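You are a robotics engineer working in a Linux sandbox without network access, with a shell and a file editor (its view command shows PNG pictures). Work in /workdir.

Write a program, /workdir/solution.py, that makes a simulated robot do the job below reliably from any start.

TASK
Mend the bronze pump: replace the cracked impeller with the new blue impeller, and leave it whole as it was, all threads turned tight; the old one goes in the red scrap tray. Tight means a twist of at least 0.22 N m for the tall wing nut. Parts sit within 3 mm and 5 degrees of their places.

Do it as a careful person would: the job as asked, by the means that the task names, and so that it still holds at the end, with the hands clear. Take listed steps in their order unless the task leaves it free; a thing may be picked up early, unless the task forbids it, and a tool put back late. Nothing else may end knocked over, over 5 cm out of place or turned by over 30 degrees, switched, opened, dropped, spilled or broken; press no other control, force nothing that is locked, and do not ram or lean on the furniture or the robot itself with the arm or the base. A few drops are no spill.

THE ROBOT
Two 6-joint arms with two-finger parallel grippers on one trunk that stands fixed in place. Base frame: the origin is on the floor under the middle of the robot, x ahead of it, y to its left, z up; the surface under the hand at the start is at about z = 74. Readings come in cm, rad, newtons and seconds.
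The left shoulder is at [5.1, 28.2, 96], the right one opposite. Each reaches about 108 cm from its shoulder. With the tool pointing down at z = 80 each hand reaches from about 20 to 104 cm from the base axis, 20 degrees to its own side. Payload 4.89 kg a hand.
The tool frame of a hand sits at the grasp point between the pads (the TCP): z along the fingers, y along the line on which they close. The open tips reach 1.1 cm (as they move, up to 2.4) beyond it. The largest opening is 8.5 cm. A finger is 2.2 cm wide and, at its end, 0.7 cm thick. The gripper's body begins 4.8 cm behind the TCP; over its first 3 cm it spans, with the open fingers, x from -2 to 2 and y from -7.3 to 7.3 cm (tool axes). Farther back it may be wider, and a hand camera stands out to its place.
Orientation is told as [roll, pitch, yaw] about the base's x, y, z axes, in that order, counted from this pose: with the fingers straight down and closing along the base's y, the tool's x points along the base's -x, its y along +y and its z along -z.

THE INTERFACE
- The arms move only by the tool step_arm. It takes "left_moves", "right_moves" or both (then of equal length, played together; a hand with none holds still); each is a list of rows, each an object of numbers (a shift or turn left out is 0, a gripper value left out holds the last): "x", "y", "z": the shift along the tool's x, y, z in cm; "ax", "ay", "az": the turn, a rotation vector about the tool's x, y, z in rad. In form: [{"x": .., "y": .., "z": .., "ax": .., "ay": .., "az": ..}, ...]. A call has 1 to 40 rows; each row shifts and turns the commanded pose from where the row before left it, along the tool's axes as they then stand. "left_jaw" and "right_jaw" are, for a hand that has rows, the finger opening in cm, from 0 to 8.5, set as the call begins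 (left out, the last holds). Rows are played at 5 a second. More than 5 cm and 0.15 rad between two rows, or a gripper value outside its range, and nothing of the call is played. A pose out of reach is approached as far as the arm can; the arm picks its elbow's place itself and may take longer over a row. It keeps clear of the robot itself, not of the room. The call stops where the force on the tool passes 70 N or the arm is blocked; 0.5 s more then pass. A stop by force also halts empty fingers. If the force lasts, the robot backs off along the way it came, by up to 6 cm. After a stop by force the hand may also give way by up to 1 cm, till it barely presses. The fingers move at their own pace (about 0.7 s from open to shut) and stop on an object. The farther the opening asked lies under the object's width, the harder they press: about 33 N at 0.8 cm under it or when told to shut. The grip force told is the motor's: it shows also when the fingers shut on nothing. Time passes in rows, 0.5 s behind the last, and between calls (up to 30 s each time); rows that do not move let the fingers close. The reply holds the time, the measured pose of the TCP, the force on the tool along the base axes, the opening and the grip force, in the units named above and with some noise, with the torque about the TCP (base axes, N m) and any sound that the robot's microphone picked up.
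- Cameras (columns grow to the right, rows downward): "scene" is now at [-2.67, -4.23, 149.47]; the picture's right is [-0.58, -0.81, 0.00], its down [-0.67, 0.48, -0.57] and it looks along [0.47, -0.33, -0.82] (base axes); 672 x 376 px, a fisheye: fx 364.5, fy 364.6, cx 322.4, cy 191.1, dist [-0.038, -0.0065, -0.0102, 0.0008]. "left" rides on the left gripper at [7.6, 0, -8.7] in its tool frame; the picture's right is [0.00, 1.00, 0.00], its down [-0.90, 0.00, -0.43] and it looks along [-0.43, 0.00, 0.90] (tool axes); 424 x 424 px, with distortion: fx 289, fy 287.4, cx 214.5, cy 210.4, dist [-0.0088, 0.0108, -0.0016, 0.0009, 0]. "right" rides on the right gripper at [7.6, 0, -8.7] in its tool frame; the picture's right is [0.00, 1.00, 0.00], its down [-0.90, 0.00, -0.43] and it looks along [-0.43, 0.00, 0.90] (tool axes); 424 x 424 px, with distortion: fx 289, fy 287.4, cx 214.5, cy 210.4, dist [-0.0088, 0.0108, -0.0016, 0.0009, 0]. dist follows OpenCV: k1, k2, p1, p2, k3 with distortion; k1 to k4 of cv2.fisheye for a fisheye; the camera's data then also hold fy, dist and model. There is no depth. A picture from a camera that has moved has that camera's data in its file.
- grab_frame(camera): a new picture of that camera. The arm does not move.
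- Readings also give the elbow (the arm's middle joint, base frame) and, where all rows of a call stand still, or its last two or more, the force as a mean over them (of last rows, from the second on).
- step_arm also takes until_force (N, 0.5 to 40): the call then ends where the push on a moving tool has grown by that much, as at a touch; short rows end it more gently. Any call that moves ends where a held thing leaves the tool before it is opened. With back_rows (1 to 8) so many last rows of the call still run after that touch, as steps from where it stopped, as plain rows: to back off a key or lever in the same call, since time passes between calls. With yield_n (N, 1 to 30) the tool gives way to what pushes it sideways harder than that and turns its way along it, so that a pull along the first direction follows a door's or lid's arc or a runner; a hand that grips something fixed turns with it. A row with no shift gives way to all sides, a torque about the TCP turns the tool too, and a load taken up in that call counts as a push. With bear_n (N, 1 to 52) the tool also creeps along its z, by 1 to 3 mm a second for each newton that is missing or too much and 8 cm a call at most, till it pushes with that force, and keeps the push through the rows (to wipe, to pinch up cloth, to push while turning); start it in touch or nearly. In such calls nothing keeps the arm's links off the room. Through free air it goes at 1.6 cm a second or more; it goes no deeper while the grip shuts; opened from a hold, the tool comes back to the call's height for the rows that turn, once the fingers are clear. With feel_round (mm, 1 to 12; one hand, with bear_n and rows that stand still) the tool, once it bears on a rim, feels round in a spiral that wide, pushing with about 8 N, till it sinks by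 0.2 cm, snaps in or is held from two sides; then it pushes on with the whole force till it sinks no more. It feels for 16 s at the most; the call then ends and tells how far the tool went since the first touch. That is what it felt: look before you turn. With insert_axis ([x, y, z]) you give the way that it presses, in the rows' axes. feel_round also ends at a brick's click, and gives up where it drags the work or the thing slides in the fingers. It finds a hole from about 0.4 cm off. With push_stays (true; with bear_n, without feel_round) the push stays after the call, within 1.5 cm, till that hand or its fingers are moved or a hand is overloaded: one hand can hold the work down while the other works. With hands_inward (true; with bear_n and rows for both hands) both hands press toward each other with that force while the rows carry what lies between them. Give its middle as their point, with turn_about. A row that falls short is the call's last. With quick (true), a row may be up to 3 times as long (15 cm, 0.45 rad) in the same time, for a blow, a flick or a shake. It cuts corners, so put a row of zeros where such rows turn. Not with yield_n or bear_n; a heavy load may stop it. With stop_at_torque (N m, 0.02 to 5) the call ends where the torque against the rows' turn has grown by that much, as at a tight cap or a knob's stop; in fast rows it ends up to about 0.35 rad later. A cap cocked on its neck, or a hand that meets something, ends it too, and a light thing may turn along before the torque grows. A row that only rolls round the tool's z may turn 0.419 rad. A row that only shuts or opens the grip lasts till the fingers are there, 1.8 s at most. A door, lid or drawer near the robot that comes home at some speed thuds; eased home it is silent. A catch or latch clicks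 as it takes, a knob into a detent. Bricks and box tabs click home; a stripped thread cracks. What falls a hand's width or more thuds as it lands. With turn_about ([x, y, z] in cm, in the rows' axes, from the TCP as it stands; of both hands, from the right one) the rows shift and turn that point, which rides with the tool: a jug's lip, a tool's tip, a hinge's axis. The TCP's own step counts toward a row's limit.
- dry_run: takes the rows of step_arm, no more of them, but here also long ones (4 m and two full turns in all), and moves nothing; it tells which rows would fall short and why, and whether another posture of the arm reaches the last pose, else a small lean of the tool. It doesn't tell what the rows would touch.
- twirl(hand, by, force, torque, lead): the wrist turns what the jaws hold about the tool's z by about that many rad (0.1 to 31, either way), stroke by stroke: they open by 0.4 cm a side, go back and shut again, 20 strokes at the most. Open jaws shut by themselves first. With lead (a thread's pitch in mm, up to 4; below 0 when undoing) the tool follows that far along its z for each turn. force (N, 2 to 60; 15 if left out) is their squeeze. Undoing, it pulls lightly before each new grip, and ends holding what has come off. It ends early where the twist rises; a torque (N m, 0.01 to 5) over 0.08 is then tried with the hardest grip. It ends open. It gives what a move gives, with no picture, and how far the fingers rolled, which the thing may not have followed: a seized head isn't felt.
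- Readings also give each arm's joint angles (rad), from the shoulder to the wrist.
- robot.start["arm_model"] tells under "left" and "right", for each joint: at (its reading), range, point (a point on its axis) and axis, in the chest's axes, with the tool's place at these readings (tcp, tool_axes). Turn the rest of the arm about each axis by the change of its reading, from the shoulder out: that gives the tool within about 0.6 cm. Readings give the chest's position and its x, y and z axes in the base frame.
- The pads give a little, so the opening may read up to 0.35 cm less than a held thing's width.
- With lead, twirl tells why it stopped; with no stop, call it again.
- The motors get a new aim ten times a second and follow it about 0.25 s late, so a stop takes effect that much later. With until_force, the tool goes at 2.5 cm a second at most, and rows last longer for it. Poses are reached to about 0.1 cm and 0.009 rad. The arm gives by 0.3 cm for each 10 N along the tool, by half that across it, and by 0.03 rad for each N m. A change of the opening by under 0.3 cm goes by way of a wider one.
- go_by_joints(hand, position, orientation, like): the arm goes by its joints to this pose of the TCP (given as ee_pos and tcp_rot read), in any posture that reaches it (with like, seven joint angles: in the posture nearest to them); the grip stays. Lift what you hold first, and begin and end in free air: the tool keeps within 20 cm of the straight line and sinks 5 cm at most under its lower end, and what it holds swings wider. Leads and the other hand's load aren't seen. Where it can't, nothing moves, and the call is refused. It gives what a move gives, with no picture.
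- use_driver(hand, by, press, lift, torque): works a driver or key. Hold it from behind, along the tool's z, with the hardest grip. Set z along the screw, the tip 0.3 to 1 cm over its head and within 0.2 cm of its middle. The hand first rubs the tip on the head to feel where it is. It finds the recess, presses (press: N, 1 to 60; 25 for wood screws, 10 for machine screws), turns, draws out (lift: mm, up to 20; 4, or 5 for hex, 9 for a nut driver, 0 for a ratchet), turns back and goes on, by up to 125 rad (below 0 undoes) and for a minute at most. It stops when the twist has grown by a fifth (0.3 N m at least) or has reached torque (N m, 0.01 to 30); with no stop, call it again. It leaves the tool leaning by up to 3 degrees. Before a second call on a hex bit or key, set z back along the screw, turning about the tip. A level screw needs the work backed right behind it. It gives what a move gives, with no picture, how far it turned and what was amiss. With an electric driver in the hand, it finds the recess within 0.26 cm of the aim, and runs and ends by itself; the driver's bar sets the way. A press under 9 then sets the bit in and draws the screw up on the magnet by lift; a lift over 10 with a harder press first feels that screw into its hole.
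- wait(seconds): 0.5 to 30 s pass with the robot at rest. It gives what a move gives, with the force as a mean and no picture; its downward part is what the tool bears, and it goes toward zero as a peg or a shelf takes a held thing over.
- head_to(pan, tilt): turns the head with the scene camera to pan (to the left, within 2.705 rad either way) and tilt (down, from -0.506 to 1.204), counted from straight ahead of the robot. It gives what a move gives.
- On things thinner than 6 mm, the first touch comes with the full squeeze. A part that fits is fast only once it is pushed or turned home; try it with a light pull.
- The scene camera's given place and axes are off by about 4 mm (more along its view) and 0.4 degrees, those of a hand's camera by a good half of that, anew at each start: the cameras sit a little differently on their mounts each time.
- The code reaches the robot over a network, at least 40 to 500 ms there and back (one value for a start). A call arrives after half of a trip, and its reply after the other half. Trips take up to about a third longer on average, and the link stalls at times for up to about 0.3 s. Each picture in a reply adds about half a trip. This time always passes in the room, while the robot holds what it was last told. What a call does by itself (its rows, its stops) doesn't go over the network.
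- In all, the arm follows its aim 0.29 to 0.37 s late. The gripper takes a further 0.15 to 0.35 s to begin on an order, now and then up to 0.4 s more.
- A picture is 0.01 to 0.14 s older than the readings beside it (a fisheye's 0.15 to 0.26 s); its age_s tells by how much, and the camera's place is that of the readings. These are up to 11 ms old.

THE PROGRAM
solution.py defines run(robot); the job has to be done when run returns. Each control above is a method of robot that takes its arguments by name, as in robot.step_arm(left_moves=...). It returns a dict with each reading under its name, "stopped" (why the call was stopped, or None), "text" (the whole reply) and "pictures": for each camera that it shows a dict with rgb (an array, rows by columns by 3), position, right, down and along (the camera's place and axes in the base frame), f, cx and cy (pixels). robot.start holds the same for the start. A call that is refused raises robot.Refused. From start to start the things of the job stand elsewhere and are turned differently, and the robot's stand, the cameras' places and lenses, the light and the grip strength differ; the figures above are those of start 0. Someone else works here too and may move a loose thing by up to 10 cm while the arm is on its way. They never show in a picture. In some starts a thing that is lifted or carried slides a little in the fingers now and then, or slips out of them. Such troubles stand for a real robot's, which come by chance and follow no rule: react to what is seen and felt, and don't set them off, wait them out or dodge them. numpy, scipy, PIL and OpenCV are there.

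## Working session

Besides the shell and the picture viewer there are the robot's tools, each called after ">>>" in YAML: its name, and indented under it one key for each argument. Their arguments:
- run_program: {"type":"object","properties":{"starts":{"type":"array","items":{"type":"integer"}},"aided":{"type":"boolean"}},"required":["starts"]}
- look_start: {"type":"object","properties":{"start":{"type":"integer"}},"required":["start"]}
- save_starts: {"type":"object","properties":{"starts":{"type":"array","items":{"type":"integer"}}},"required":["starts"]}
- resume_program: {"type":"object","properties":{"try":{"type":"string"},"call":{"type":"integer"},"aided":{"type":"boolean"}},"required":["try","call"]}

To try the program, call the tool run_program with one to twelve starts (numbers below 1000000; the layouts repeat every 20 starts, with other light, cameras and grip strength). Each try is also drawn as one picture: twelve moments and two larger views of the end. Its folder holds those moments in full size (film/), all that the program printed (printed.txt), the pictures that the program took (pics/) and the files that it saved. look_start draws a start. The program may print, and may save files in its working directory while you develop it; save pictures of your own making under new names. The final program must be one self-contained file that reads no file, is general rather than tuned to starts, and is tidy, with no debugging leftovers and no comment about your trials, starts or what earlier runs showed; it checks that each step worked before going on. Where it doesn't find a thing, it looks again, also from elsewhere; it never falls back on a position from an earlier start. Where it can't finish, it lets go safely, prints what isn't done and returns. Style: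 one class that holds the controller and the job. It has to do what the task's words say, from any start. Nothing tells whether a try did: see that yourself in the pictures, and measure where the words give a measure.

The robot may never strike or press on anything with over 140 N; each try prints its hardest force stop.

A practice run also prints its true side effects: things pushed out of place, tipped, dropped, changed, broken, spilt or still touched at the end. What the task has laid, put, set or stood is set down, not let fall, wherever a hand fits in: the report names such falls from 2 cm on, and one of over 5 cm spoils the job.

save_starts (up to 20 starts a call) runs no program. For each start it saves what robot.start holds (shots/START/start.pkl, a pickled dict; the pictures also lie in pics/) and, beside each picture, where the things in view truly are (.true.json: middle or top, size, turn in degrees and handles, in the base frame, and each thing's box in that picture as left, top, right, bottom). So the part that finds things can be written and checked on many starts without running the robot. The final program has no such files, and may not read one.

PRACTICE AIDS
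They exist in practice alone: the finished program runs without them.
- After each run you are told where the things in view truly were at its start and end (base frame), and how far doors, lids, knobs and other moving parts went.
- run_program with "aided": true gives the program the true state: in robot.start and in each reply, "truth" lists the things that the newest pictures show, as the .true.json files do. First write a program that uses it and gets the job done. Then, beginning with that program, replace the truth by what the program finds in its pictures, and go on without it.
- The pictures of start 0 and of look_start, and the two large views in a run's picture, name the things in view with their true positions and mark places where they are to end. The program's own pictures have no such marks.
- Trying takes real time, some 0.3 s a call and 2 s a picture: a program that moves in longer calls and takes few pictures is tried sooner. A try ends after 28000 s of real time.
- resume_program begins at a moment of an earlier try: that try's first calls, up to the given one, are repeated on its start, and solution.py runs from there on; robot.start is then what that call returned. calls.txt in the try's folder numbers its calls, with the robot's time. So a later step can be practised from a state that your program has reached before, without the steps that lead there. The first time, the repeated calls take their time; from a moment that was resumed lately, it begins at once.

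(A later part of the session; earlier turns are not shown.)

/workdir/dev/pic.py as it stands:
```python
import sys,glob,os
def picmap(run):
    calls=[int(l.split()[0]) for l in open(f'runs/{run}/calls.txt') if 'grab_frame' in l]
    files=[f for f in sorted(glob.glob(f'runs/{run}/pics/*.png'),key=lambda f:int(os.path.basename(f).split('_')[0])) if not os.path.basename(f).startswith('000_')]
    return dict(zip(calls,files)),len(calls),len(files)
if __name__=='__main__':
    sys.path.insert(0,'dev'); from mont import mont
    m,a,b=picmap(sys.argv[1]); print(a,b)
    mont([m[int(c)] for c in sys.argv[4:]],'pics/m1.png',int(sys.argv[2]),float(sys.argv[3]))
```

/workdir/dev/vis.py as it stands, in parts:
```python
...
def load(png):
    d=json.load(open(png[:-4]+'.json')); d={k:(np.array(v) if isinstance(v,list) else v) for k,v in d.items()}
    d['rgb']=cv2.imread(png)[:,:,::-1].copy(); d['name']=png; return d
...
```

```bash
cd /workdir; cat dev/lg.sh; for s in 5 ; do echo "== $s"; awk '/DROP/{f=1} f' runs/019_start$s/log.txt | cut -c1-230 | head -60; done
```

```text
#!/bin/sh
# lg.sh dir from to
awk -v a=$2 -v b=$3 '$1>=a && $1<=b' runs/$1/log.txt | grep -v -e '> lift_off' -e '> locate' -e '> reach_round' -e '> inspect' -e '< inspect True' | sed -e 's/, /,/g' -e 's/  */ /g' -e 's/ g [-0-9.]*//' -e "s/'until_force'/uf/" -e 's/ true .*//' -e 's/ None//' -e 's/stopped in row/SR/' -e 's/ ([a-z]* hand): / /' -e 's/; the commanded.*//' -e "s/'stop_at_torque'/tq/" -e 's/the force on the tool changed by as much as was asked/touch/' | cut -c1-${4:-190}
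== 5
  58  167.1  DROP first wing nut [46.887, 16.403, 83.05]
  59  168.4  play 3 4.55  [46.47, 16.29, 87.0, 0.002, -0.004, 0.232] F [0.5, 0.3, -0.1] Mz 0.03 w 4.56 g 0.0 
  59  168.4 !!!!! the first wing nut was let fall for practice
  59  168.4 > recover
  60  170.3  play 4 5.86  [46.47, 16.29, 87.0, 0.002, -0.004, 0.232] F [-0.5, 0.3, 0.0] Mz -0.01 w 5.83 g 0.2 
  61  171.7  play 3 None  [46.3, 16.22, 92.07, 0.002, -0.005, 0.232] F [0.4, -0.7, -0.5] Mz 0.03 w 5.83 g 0.0 
  61  171.7 > pick first wing nut
  61  171.7  > locate first wing nut
  61  171.7   > hunt first wing nut 
  62  174.9    play 13 8.5  [42.03, 19.7, 95.18, -0.002, -0.005, -0.602] F [-0.1, -0.5, 1.7] Mz 0.0 w 8.5 g 0.0 
  64  178.9    play 15 8.5  [42.11, 13.09, 95.24, 0.007, -0.003, 0.602] F [0.5, -0.5, -0.2] Mz 0.04 w 8.5 g 0.1 
  65  178.9      search first wing nut 0.46 [43.892, 16.959, 74.989] pic 65 err [0.0, -0.11, 0.05] yaw 0.2 tilt 103.7/99 true [43.2, 18.3, 74.6] -151.0 cpu 16.8
  66  198.2    play 8 8.5  [43.04, 18.04, 82.33, 0.002, 0.003, 0.6] F [0.3, 0.0, 0.4] Mz 0.02 w 8.5 g 0.1 
  68  202.1    play 15 8.5  [42.91, 18.25, 82.32, -0.004, -0.004, -0.6] F [0.1, -1.0, 0.1] Mz -0.02 w 8.5 g 0.0 
  69  202.1      search first wing nut 0.45 [43.949, 16.957, 74.989] pic 69 err [0.05, -0.12, 0.05] yaw 0.7 tilt 103.7/99 true [43.2, 18.3, 74.6] -151.0 cpu 9.1
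  70  202.1    leaning first wing nut width 3.55 [42.473, 19.546, 76.612, 0.0, -0.81, -1.052] cpu 0.0
  70  202.1  > reach_round first wing nut  
  71  215.8   play 18 4.8  [41.33, 21.47, 78.74, 0.007, -0.81, -1.058] F [0.2, 0.9, 0.5] Mz -0.05 w 4.83 g 0.0 
  72  218.4   play 9 None {'until_force': 4} [42.54, 19.49, 76.47, 0.007, -0.81, -1.058] F [-0.1, -0.2, 0.2] Mz 0.0 w 4.83 g 0.0 
  73  218.4     q first wing nut 0.48 [43.928, 16.914, 74.989] pic 73 err [0.04, -0.16, 0.05] yaw 0.4 tilt 103.7/99 true [43.2, 18.3, 74.6] -151.0
  74  219.8   play 2 None  [42.43, 19.52, 76.69, -0.01, -0.811, -1.054] F [-0.1, 0.4, 0.3] Mz -0.02 w 4.83 g 0.1 
  75  221.8  play 4 2.7  [42.42, 19.53, 76.71, -0.01, -0.811, -1.054] F [0.1, -1.0, -0.8] Mz -0.03 w 3.6 g 31.6 
  75  221.8  > lift
  76  223.9   play 7 None {'until_force': 5} [42.54, 19.58, 77.19, -0.01, -0.811, -1.054] F [-0.2, -0.4, -0.7] Mz 0.0 w 3.6 g 31.7 
  76  223.9  < lift True
  76  223.9  > park
  78  226.3   play 53 None  [42.48, 19.49, 79.72, -0.008, -0.763, -0.988] F [-0.3, 0.2, 0.3] Mz 0.04 w 3.06 g 0.1 stopped in row 8 (right hand): the held thing left the tool; the commanded pose is now the measured one
  78  226.3 !!!!! the first wing nut slipped out of the fingers
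  78  226.3 > recover
  79  228.2  play 4 4.36  [42.51, 19.54, 79.7, -0.012, -0.765, -0.988] F [-0.4, -0.8, 0.1] Mz -0.01 w 4.38 g 0.0 
  80  229.3  play 3 None  [41.04, 21.85, 82.65, -0.012, -0.765, -0.988] F [0.4, -0.1, -0.4] Mz 0.01 w 4.38 g 0.0 
  80  229.3 > pick first wing nut
  80  229.3  > locate first wing nut
  80  229.3   > hunt first wing nut 
  81  230.8    play 19 8.5  [41.02, 21.85, 82.71, -0.012, -0.765, -0.988] F [-0.1, 0.3, 0.1] Mz -0.02 w 8.5 g 0.1 
  81  230.8 !!!!! the hand didn't get to [39.2 20.4 95.2  0.   0.  -0.6]: it fell short
  81  230.8 > recover
  82  232.3  play 4 8.5  [41.02, 21.85, 82.71, -0.012, -0.765, -0.988] F [1.1, -0.4, 0.5] Mz 0.0 w 8.5 g 0.1 
  83  233.2  play 3 None  [41.02, 21.85, 82.71, -0.012, -0.765, -0.988] F [0.3, -0.2, 0.4] Mz 0.03 w 8.5 g 0.0 
  83  233.2 > recover
  84  234.8  play 4 8.5  [41.02, 21.85, 82.71, -0.012, -0.765, -0.988] F [0.0, -0.5, 0.0] Mz 0.02 w 8.5 g 0.0 
  85  235.8  play 3 None  [41.02, 21.85, 82.71, -0.012, -0.765, -0.988] F [0.3, -0.2, 0.6] Mz -0.05 w 8.5 g 0.0 
  85  235.8 > pick first wing nut
  85  235.8  > locate first wing nut
  85  235.8   > hunt first wing nut 
  86  236.7    play 19 8.5  [41.02, 21.85, 82.71, -0.012, -0.765, -0.988] F [0.2, 0.2, 0.8] Mz 0.03 w 8.5 g 0.0 
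  86  236.7 !!!!! the hand didn't get to [39.2 20.4 95.2  0.   0.  -0.6]: it fell short
  86  236.7 > recover
  87  238.2  play 4 8.5  [41.02, 21.85, 82.71, -0.012, -0.765, -0.988] F [0.2, -0.5, 0.6] Mz -0.01 w 8.5 g 0.0 
  88  239.1  play 3 None  [41.02, 21.85, 82.71, -0.012, -0.765, -0.988] F [0.3, -0.3, 0.6] Mz -0.01 w 8.5 g 0.1 
  88  239.1 > recover
  89  240.7  play 4 8.5  [41.02, 21.85, 82.71, -0.012, -0.765, -0.988] F [0.0, -0.2, 0.3] Mz 0.03 w 8.5 g 0.1 
  90  241.6  play 3 None  [41.02, 21.85, 82.71, -0.012, -0.765, -0.988] F [0.5, 0.4, 0.0] Mz 0.0 w 8.5 g 0.1 
  90  241.6 ===== take the hand clear
  91  242.5 play 34 None  [41.02, 21.85, 82.71, -0.012, -0.765, -0.988] F [-0.2, -0.7, -0.2] Mz 0.02 w 8.5 g 0.1 
  91  242.5 !!!!! the hand didn't get to [ 33. -44. 107.   0.   0.   0.]: it fell short
  91  242.5 > recover
  92  244.0  play 4 8.5  [41.02, 21.85, 82.71, -0.012, -0.765, -0.988] F [0.2, 0.0, -0.2] Mz 0.0 w 8.5 g 0.1 
  93  244.9  play 3 None  [41.02, 21.85, 82.71, -0.012, -0.765, -0.988] F [1.0, -0.5, -0.9] Mz 0.0 w 8.5 g 0.0 
  93  244.9 > recover
```

```bash
cd /workdir && for s in 12 14; do echo "== $s"; awk '/DROP/{f=1} f' runs/019_start$s/log.txt | grep -v ' play ' | cut -c1-200 | head -22; done; echo == 6; grep -v ' play \| q ' runs/019_start6/log.txt | grep 'DROP\|search\|lean\|!!!\|=====' | cut -c1-200
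```

```text
== 12
  56  163.3  DROP first wing nut [60.385, 18.631, 83.24]
  57  164.5 !!!!! the first wing nut was let fall for practice
  57  164.5 > recover
  59  167.7 > pick first wing nut
  59  167.7  > locate first wing nut
  59  167.7   > hunt first wing nut 
  63  175.6      search first wing nut 0.36 [61.894, 19.456, 74.758] pic 63 err [0.03, 0.06, 0.12] yaw -0.6 tilt 91.4/99 true [63.3, 19.2, 74.6] -97.0 cpu 19.6
  67  202.2      search first wing nut 0.55 [61.93, 19.421, 75.01] pic 67 err [0.03, 0.05, 0.07] yaw 0.2 tilt 103.7/99 true [63.3, 19.2, 74.6] -97.0 cpu 10.2
  67  202.2 !!!!! the fingers can't get at the first wing nut
  67  202.2 > recover
  69  215.4 > pick first wing nut
  69  215.4  > locate first wing nut
  69  215.4   > inspect first wing nut
  71  218.1      q first wing nut 0.57 [61.926, 19.42, 75.01] pic 71 err [0.02, 0.05, 0.07] yaw 0.1 tilt 103.7/99 true [63.3, 19.2, 74.6] -97.0
  71  218.1   < inspect True
  71  218.1 !!!!! the fingers can't get at the first wing nut
  71  218.1 > recover
  73  221.4 > pick first wing nut
  73  221.4  > locate first wing nut
  73  221.4   > inspect first wing nut
  75  222.9      q first wing nut 0.59 [61.926, 19.43, 75.01] pic 75 err [0.02, 0.05, 0.07] yaw -0.2 tilt 103.7/99 true [63.3, 19.2, 74.6] -97.0
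  75  222.9   < inspect True
== 14
  55  178.5  DROP first wing nut [61.67, 13.326, 85.13]
  56  180.1 !!!!! the first wing nut was let fall for practice
  56  180.1 > recover
  58  184.0 > pick first wing nut
  58  184.0  > locate first wing nut
  58  184.0   > hunt first wing nut 
  62  193.9      search first wing nut 0.36 [75.524, -1.351, 75.052] pic 62 err [-0.21, 0.17, 0.11] yaw -1.1 tilt 103.7/99 true [76.5, -2.7, 74.6] -146.0 cpu 16.2
  66  219.3      search first wing nut 0.39 [75.668, -1.508, 75.098] pic 66 err [-0.05, -0.0, 0.23] yaw 0.3 tilt 100.7/99 true [76.5, -2.7, 74.6] -146.0 cpu 9.7
  69  219.3 !!!!! the fingers can't get at the first wing nut
  69  219.3 > recover
  71  234.1 > pick first wing nut
  71  234.1  > locate first wing nut
  71  234.1   > inspect first wing nut
  73  237.1      q first wing nut 0.52 [75.648, -1.51, 75.098] pic 73 err [-0.08, -0.01, 0.23] yaw 0.2 tilt 100.7/99 true [76.5, -2.7, 74.6] -146.0
  73  237.1   < inspect True
  76  237.1 !!!!! the fingers can't get at the first wing nut
  76  237.1 > recover
  78  242.7 > pick first wing nut
  78  242.7  > locate first wing nut
  78  242.7   > inspect first wing nut
  80  244.6      q first wing nut 0.54 [75.64, -1.501, 75.098] pic 80 err [-0.09, 0.0, 0.23] yaw 0.1 tilt 100.7/99 true [76.5, -2.7, 74.6] -146.0
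  80  244.6   < inspect True
== 6
   0    0.0 ===== find the pump, the tray and the new impeller
   1    0.0    search pump 0.66 [72.299, -0.554, 74.0] pic 1 err [0.6, 0.45, 0.05] yaw -0.5 tilt 0.0/0 true [71.7, -1.0, 78.0] -90.0 cpu 1.9
   1    0.0    search scrap tray 0.91 [72.792, -28.362, 74.0] pic 1 err [0.09, 0.14, 0.0] yaw -1.0 tilt 0.0/0 true [72.7, -28.5, 75.6] -90.0 cpu 1.5
   1    0.0    search new impeller 0.33 [78.271, -15.926, 74.0] pic 1 err [0.47, 0.17, 0.0] yaw -1.2 tilt 0.0/0 true [77.8, -16.1, 75.8] 22.0 cpu 0.8
   5   17.5   search pump 0.78 [71.429, -1.244, 74.0] pic 5 err [-0.27, -0.24, 0.05] yaw 0.1 tilt 0.0/0 true [71.7, -1.0, 78.0] -90.0 cpu 0.7
  15   44.3 ===== take off the first wing nut
  59  186.8  DROP first wing nut [70.285, 9.899, 83.36]
  60  188.3 !!!!! the first wing nut was let fall for practice
  66  200.5      search first wing nut 0.43 [74.53, 9.95, 75.006] pic 66 err [0.06, 0.08, 0.06] yaw 0.6 tilt 103.7/99 true [73.1, 10.2, 74.6] -104.0 cpu 19.0
  70  227.8      search first wing nut 0.52 [74.57, 10.002, 75.006] pic 70 err [0.09, 0.1, 0.06] yaw 1.6 tilt 103.7/99 true [73.1, 10.2, 74.6] -104.0 cpu 10.0
  74  253.0    search pump 0.83 [71.868, -0.904, 74.049] pic 74 err [0.17, 0.1, 0.1] yaw 0.0 tilt 0.0/0 true [71.7, -1.0, 78.0] -90.0 cpu 0.7
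  87  284.1    leaning first wing nut width 3.55 [71.597, 10.518, 76.629, 0.0, -0.81, -0.237] cpu 0.0
 102  319.0 !!!!! the hand didn't get to [ 33.   44.  107.1   0.    0.    0. ]: it fell short
 120  356.3 ===== take off the second wing nut
 168  506.1 ===== take off the cover
 183  534.0 ===== put the old impeller in the scrap tray
 194  567.8 DROP old impeller [72.3, -22.838, 83.298]
 195  569.4 !!!!! the old impeller was let fall for practice
 203  583.3      search old impeller 0.37 [71.281, -30.488, 74.353] pic 203 err [0.04, 0.03, -0.05] yaw -19.8 tilt 1.6/180 true [71.2, -30.5, 76.2] 59.0 cpu 7.2
 207  598.1      search old impeller 0.35 [71.186, -30.433, 74.488] pic 207 err [-0.01, 0.07, 0.09] yaw -19.1 tilt 0.0/180 true [71.2, -30.5, 76.2] 59.0 cpu 4.0
 209  608.1 !!!!! the fingers met something on their way to the old impeller
 217  622.2      search old impeller 0.35 [71.158, -30.427, 74.488] pic 217 err [-0.04, 0.07, 0.09] yaw -19.7 tilt 0.0/180 true [71.2, -30.5, 76.2] 59.0 cpu 6.3
 221  636.1      search old impeller 0.36 [71.198, -30.409, 74.488] pic 221 err [-0.0, 0.09, 0.09] yaw -18.9 tilt 0.0/180 true [71.2, -30.5, 76.2] 59.0 cpu 3.8
 223  646.0 !!!!! the fingers met something on their way to the old impeller
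 231  660.2      search old impeller 0.35 [71.178, -30.427, 74.488] pic 231 err [-0.02, 0.07, 0.09] yaw -19.3 tilt 0.0/180 true [71.2, -30.5, 76.2] 59.0 cpu 5.9
 235  673.9      search old impeller 0.34 [71.187, -30.427, 74.488] pic 235 err [-0.01, 0.07, 0.09] yaw -19.3 tilt 0.0/180 true [71.2, -30.5, 76.2] 59.0 cpu 3.4
 237  683.1 !!!!! the fingers met something on their way to the old impeller
 239  686.6 ===== take the hand clear
```

```bash
cd /workdir && dev/lg.sh 019_start6 87 122 170; grep -h "left the tool" runs/01[1-7]*/log.txt | cut -c1-170; python3 - <<'E'
import pickle,numpy as np
s=pickle.load(open('shots/0/start.pkl','rb')); m=s['arm_model']['right']
for k,v in m.items(): print(k,np.round(v,2).tolist())
E
python3 - <<'E'
import sys; sys.path.insert(0,'/workdir/dev')
from pic import picmap
print(sorted(picmap('019_start6')[0]))
E
```

```text
 87 284.1 leaning first wing nut width 3.55 [71.597,10.518,76.629,0.0,-0.81,-0.237] cpu 0.0
 88 289.3 play 15 4.8 [69.54,11.06,78.81,0.007,-0.808,-0.241] F [0.2,0.2,-0.3] Mz 0.04 w 4.84 
 89 292.0 play 9 {uf: 4} [71.67,10.43,76.57,-0.002,-0.813,-0.234] F [0.2,-1.0,0.3] Mz 0.0 w 4.84 
 90 292.0 q first wing nut 0.51 [74.563,9.873,75.006] pic 90 err [0.09,-0.01,0.06] yaw 0.9 tilt 103.7/99
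 91 294.9 play 4 2.7 [71.66,10.43,76.58,-0.002,-0.813,-0.234] F [0.0,0.9,-0.3] Mz 0.02 w 3.62 
 91 294.9 > lift
 92 297.3 play 7 {uf: 5} [71.58,10.54,77.17,-0.002,-0.813,-0.234] F [-0.3,-0.1,0.3] Mz 0.01 w 3.62 
 92 297.3 < lift True
 92 297.3 > park
 95 306.2 play 35 [70.21,14.49,78.05,-0.012,0.996,0.803] F [0.9,0.1,-0.3] Mz -0.01 w 3.62 
 96 306.2 hold before first wing nut err [-0.02,0.07,0.0] yaw -5.6 tilt 0.1/4
 96 306.2 q first wing nut 0.62 [68.614,12.748,75.601] pic 96 err [0.01,0.0,0.05] yaw 0.1 tilt 4.2/4
 96 306.2 q first wing nut 0.55 [68.715,12.814,75.552] pic 96 err [0.01,0.01,0.0] yaw 1.2 tilt 0.1/4
 96 306.2 hold after False err [0.01,0.01,0.0] yaw 1.2 tilt 0.1/4
 97 308.6 play 3 {uf: 4} [70.38,14.49,77.32,-0.012,0.996,0.674] F [-0.1,0.9,0.3] Mz -0.01 w 3.62 
 98 311.6 play 13 {uf: 3.0} [70.52,14.31,76.5,-0.012,0.997,0.682] F [1.5,0.6,0.2] Mz 0.0 w 3.62 SR 11 touch
 98 311.6 > release 
 99 313.8 play 4 4.8 [70.42,14.3,76.51,-0.012,0.997,0.682] F [0.0,0.2,0.0] Mz 0.01 w 4.77 
 100 315.4 play 3 [73.13,16.6,78.61,-0.012,0.997,0.682] F [0.1,-0.6,0.1] Mz 0.02 w 4.77 
 101 315.4 q first wing nut 0.63 [68.61,12.771,74.088] pic 101 err [0.01,-0.03,0.14] yaw -0.3 tilt 0.0/0
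 102 319.0 play 31 [73.18,16.22,104.8,-0.018,0.995,0.682] F [-0.4,0.4,-0.3] Mz -0.01 w 4.77 
 102 319.0 !!!!! the hand didn't get to [ 33. 44. 107.1 0. 0. 0. ]: it fell short
 102 319.0 > recover
 103 321.2 play 4 6.07 [73.17,16.21,104.76,-0.017,0.997,0.682] F [1.1,0.4,0.3] Mz -0.02 w 6.1 
 104 322.3 play 3 [73.27,16.42,104.87,-0.019,0.993,0.682] F [-0.4,-1.1,-0.7] Mz -0.01 w 6.1 
 104 322.3 > recover
 105 324.5 play 4 7.4 [73.28,16.4,104.87,-0.019,0.993,0.682] F [-0.2,0.3,-0.3] Mz -0.02 w 7.45 
 106 325.7 play 3 [73.29,16.6,105.08,-0.023,0.993,0.681] F [-0.1,0.5,0.8] Mz 0.05 w 7.45 
 106 325.7 > pick first wing nut
 107 332.2 play 28 4.8 [68.3,13.06,82.95,0.0,-0.002,0.004] F [0.6,-0.1,-0.1] Mz 0.0 w 4.72 
 108 332.2 q first wing nut 0.5 [68.588,12.735,74.088] pic 108 err [-0.01,-0.06,0.14] yaw -0.0 tilt 0.0/0
 109 336.3 play 11 4.8 [68.7,12.57,80.89,0.002,-0.002,0.782] F [0.5,0.0,-0.5] Mz -0.01 w 4.72 
 110 339.1 play 9 {uf: 4} [68.6,12.69,78.01,0.002,-0.002,0.782] F [-0.5,0.7,-0.8] Mz 0.0 w 4.72 
 111 339.1 q first wing nut 0.59 [68.621,12.79,74.088] pic 111 err [0.02,-0.01,0.14] yaw 0.1 tilt 0.0/0
 112 342.2 play 4 2.7 [68.6,12.69,78.04,0.002,-0.002,0.782] F [-0.4,0.1,0.2] Mz 0.01 w 3.55 
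 112 342.2 > lift
 113 344.5 play 7 {uf: 5} [68.5,12.68,78.7,0.002,-0.002,0.782] F [0.9,-0.1,-0.4] Mz 0.0 w 3.55 
 113 344.5 < lift True
 113 344.5 > park
 114 347.7 play 11 [68.62,12.98,79.51,0.0,-0.002,0.005] F [0.1,0.7,-0.2] Mz 0.02 w 3.55 
 115 347.7 hold before first wing nut err [0.0,-0.02,0.11] yaw 0.6 tilt 0.1/0
 115 347.7 q first wing nut 0.47 [68.899,12.916,75.324] pic 115 err [0.19,-0.09,-0.13] yaw 0.7 tilt 0.5/0
 115 347.7 q first wing nut 0.41 [68.721,12.9,75.558] pic 115 err [0.02,-0.1,0.11] yaw 0.6 tilt 0.1/0
 115 347.7 hold after False err [0.02,-0.1,0.11] yaw 0.6 tilt 0.1/0
 116 350.1 play 3 {uf: 4} [68.61,12.89,78.74,0.0,0.0,-0.003] F [0.3,0.0,-0.1] Mz -0.01 w 3.55 
 117 352.6 play 12 {uf: 3.0} [68.7,12.98,78.05,0.0,0.0,-0.003] F [-0.3,-0.1,0.2] Mz 0.04 w 3.55 SR 8 touch
 117 352.6 > release 
 118 354.8 play 4 4.8 [68.7,12.98,78.05,0.0,0.0,-0.003] F [0.3,0.7,-0.2] Mz -0.01 w 4.75 
 119 356.3 play 3 [68.64,12.77,81.97,0.0,0.0,-0.003] F [0.5,-0.9,-0.5] Mz 0.0 w 4.75 
 120 356.3 q first wing nut 0.53 [68.764,12.896,74.088] pic 120 err [0.06,-0.1,0.14] yaw 0.1 tilt 0.0/0
 120 356.3 ===== take off the second wing nut
 120 356.3 > unscrew second wing nut
 121 360.2 play 11 4.8 [71.43,-5.43,90.01,0.0,0.0,-0.003] F [0.1,-0.3,0.8] Mz 0.0 w 4.75 
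 122 360.2 q pump 0.83 [71.701,-1.048,74.088] pic 122 err [0.0,-0.05,0.14] yaw 0.1 tilt 0.0/0
 122 360.2 q second wing nut 0.62 [71.729,-5.666,81.188] pic 122 err [0.03,-0.07,0.14] yaw 0.1 tilt 0.0/0
 248  628.9  play 9 None {'bear_n': 4} [61.66, 8.58, 85.59, 0.003, -0.014, 0.831] F [1.3, 0.1, -0.9] Mz 0.03 w 2.48 g 0.0 stopped in row 9 (right hand): the held thing le
 261  655.7  play 8 None {'until_force': 25} [61.77, 8.76, 90.77, 0.019, -0.011, -0.002] F [-0.6, -0.4, 0.4] Mz 0.01 w 2.46 g 0.2 stopped in row 8 (right hand): the held 
 240  496.5  play 9 None {'bear_n': 4} [61.78, 18.48, 85.28, -0.009, -0.012, 0.874] F [-1.0, 0.3, 0.4] Mz -0.07 w 2.42 g 0.0 stopped in row 9 (left hand): the held thing 
 157  366.1  play 13 None  [49.0, 9.91, 86.38, -0.004, -0.005, 0.0] F [1.6, 0.0, 0.5] Mz 0.02 w 1.77 g 0.1 stopped in row 10 (right hand): the held thing left the tool; t
 281  745.5   play 6 None  [61.63, -0.83, 88.2, -0.065, -0.133, 1.473] F [0.3, 1.3, -0.5] Mz 0.0 w 2.74 g 0.0 stopped in row 5 (right hand): the held thing left the tool;
 212  584.9   play 23 None  [56.34, 8.93, 86.87, 0.005, -0.002, 0.108] F [0.3, 0.2, -0.4] Mz 0.0 w 2.74 g 0.1 stopped in row 9 (right hand): the held thing left the tool;
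 163  446.0  play 11 None  [67.94, 18.03, 86.24, 0.0, 0.002, 0.0] F [0.7, -0.2, -0.1] Mz -0.03 w 1.75 g 0.0 stopped in row 9 (left hand): the held thing left the tool; th
  57  184.3  play 23 None  [66.64, 12.0, 86.92, 0.007, 0.0, 0.005] F [0.2, -0.7, -0.5] Mz -0.03 w 2.71 g 0.0 stopped in row 21 (right hand): the held thing left the tool;
 150  399.3  play 12 None  [62.81, 2.31, 87.35, -0.007, 0.014, 0.042] F [-1.9, -0.2, 1.3] Mz 0.0 w 0.62 g 0.2 stopped in row 11 (right hand): the held thing left the tool
at [-0.12, 0.2, 0.0, 1.53, 1.73, 1.57, -0.12]
range [[-2.97, 2.97], [-1.66, 1.95], [0.0, 0.0], [0.03, 2.86], [-1.15, 4.76], [-2.97, 2.97], [-3.05, 3.05]]
point [[6.0, -42.0, 0.0], [7.59, -28.29, 0.0], [7.59, -28.29, 0.0], [14.39, -42.27, 41.67], [52.86, -46.72, 35.54], [54.32, -34.11, 35.54], [64.25, -35.26, 25.54]]
axis [[0.0, 0.0, 1.0], [0.12, 0.99, 0.0], [0.0, 0.0, 0.0], [0.12, 0.99, 0.0], [-0.12, -0.99, 0.0], [-0.99, 0.12, 0.0], [0.0, 0.0, -1.0]]
[1, 5, 7, 9, 11, 13, 15, 17, 20, 64, 66, 68, 70, 74, 76, 78, 80, 82, 84, 86, 90, 96, 101, 108, 111, 115, 120, 122, 125, 163, 168, 170, 173, 178, 183, 185, 188, 191, 199, 201, 203, 205, 207, 213, 215, 217, 219, 221, 227, 229, 231, 233, 235]Traceback (most recent call last):
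  File "<stdin>", line 3, in <module>
    return _wrapfunc(a, 'round', decimals=decimals, out=out)
    return _wrapit(obj, method, *args, **kwds)
    result = getattr(arr, method)(*args, **kwds)
numpy._core._exceptions._UFuncOutputCastingError: Cannot cast ufunc 'multiply' output from dtype('float64') to dtype('bool') with casting rule 'same_kind'
```

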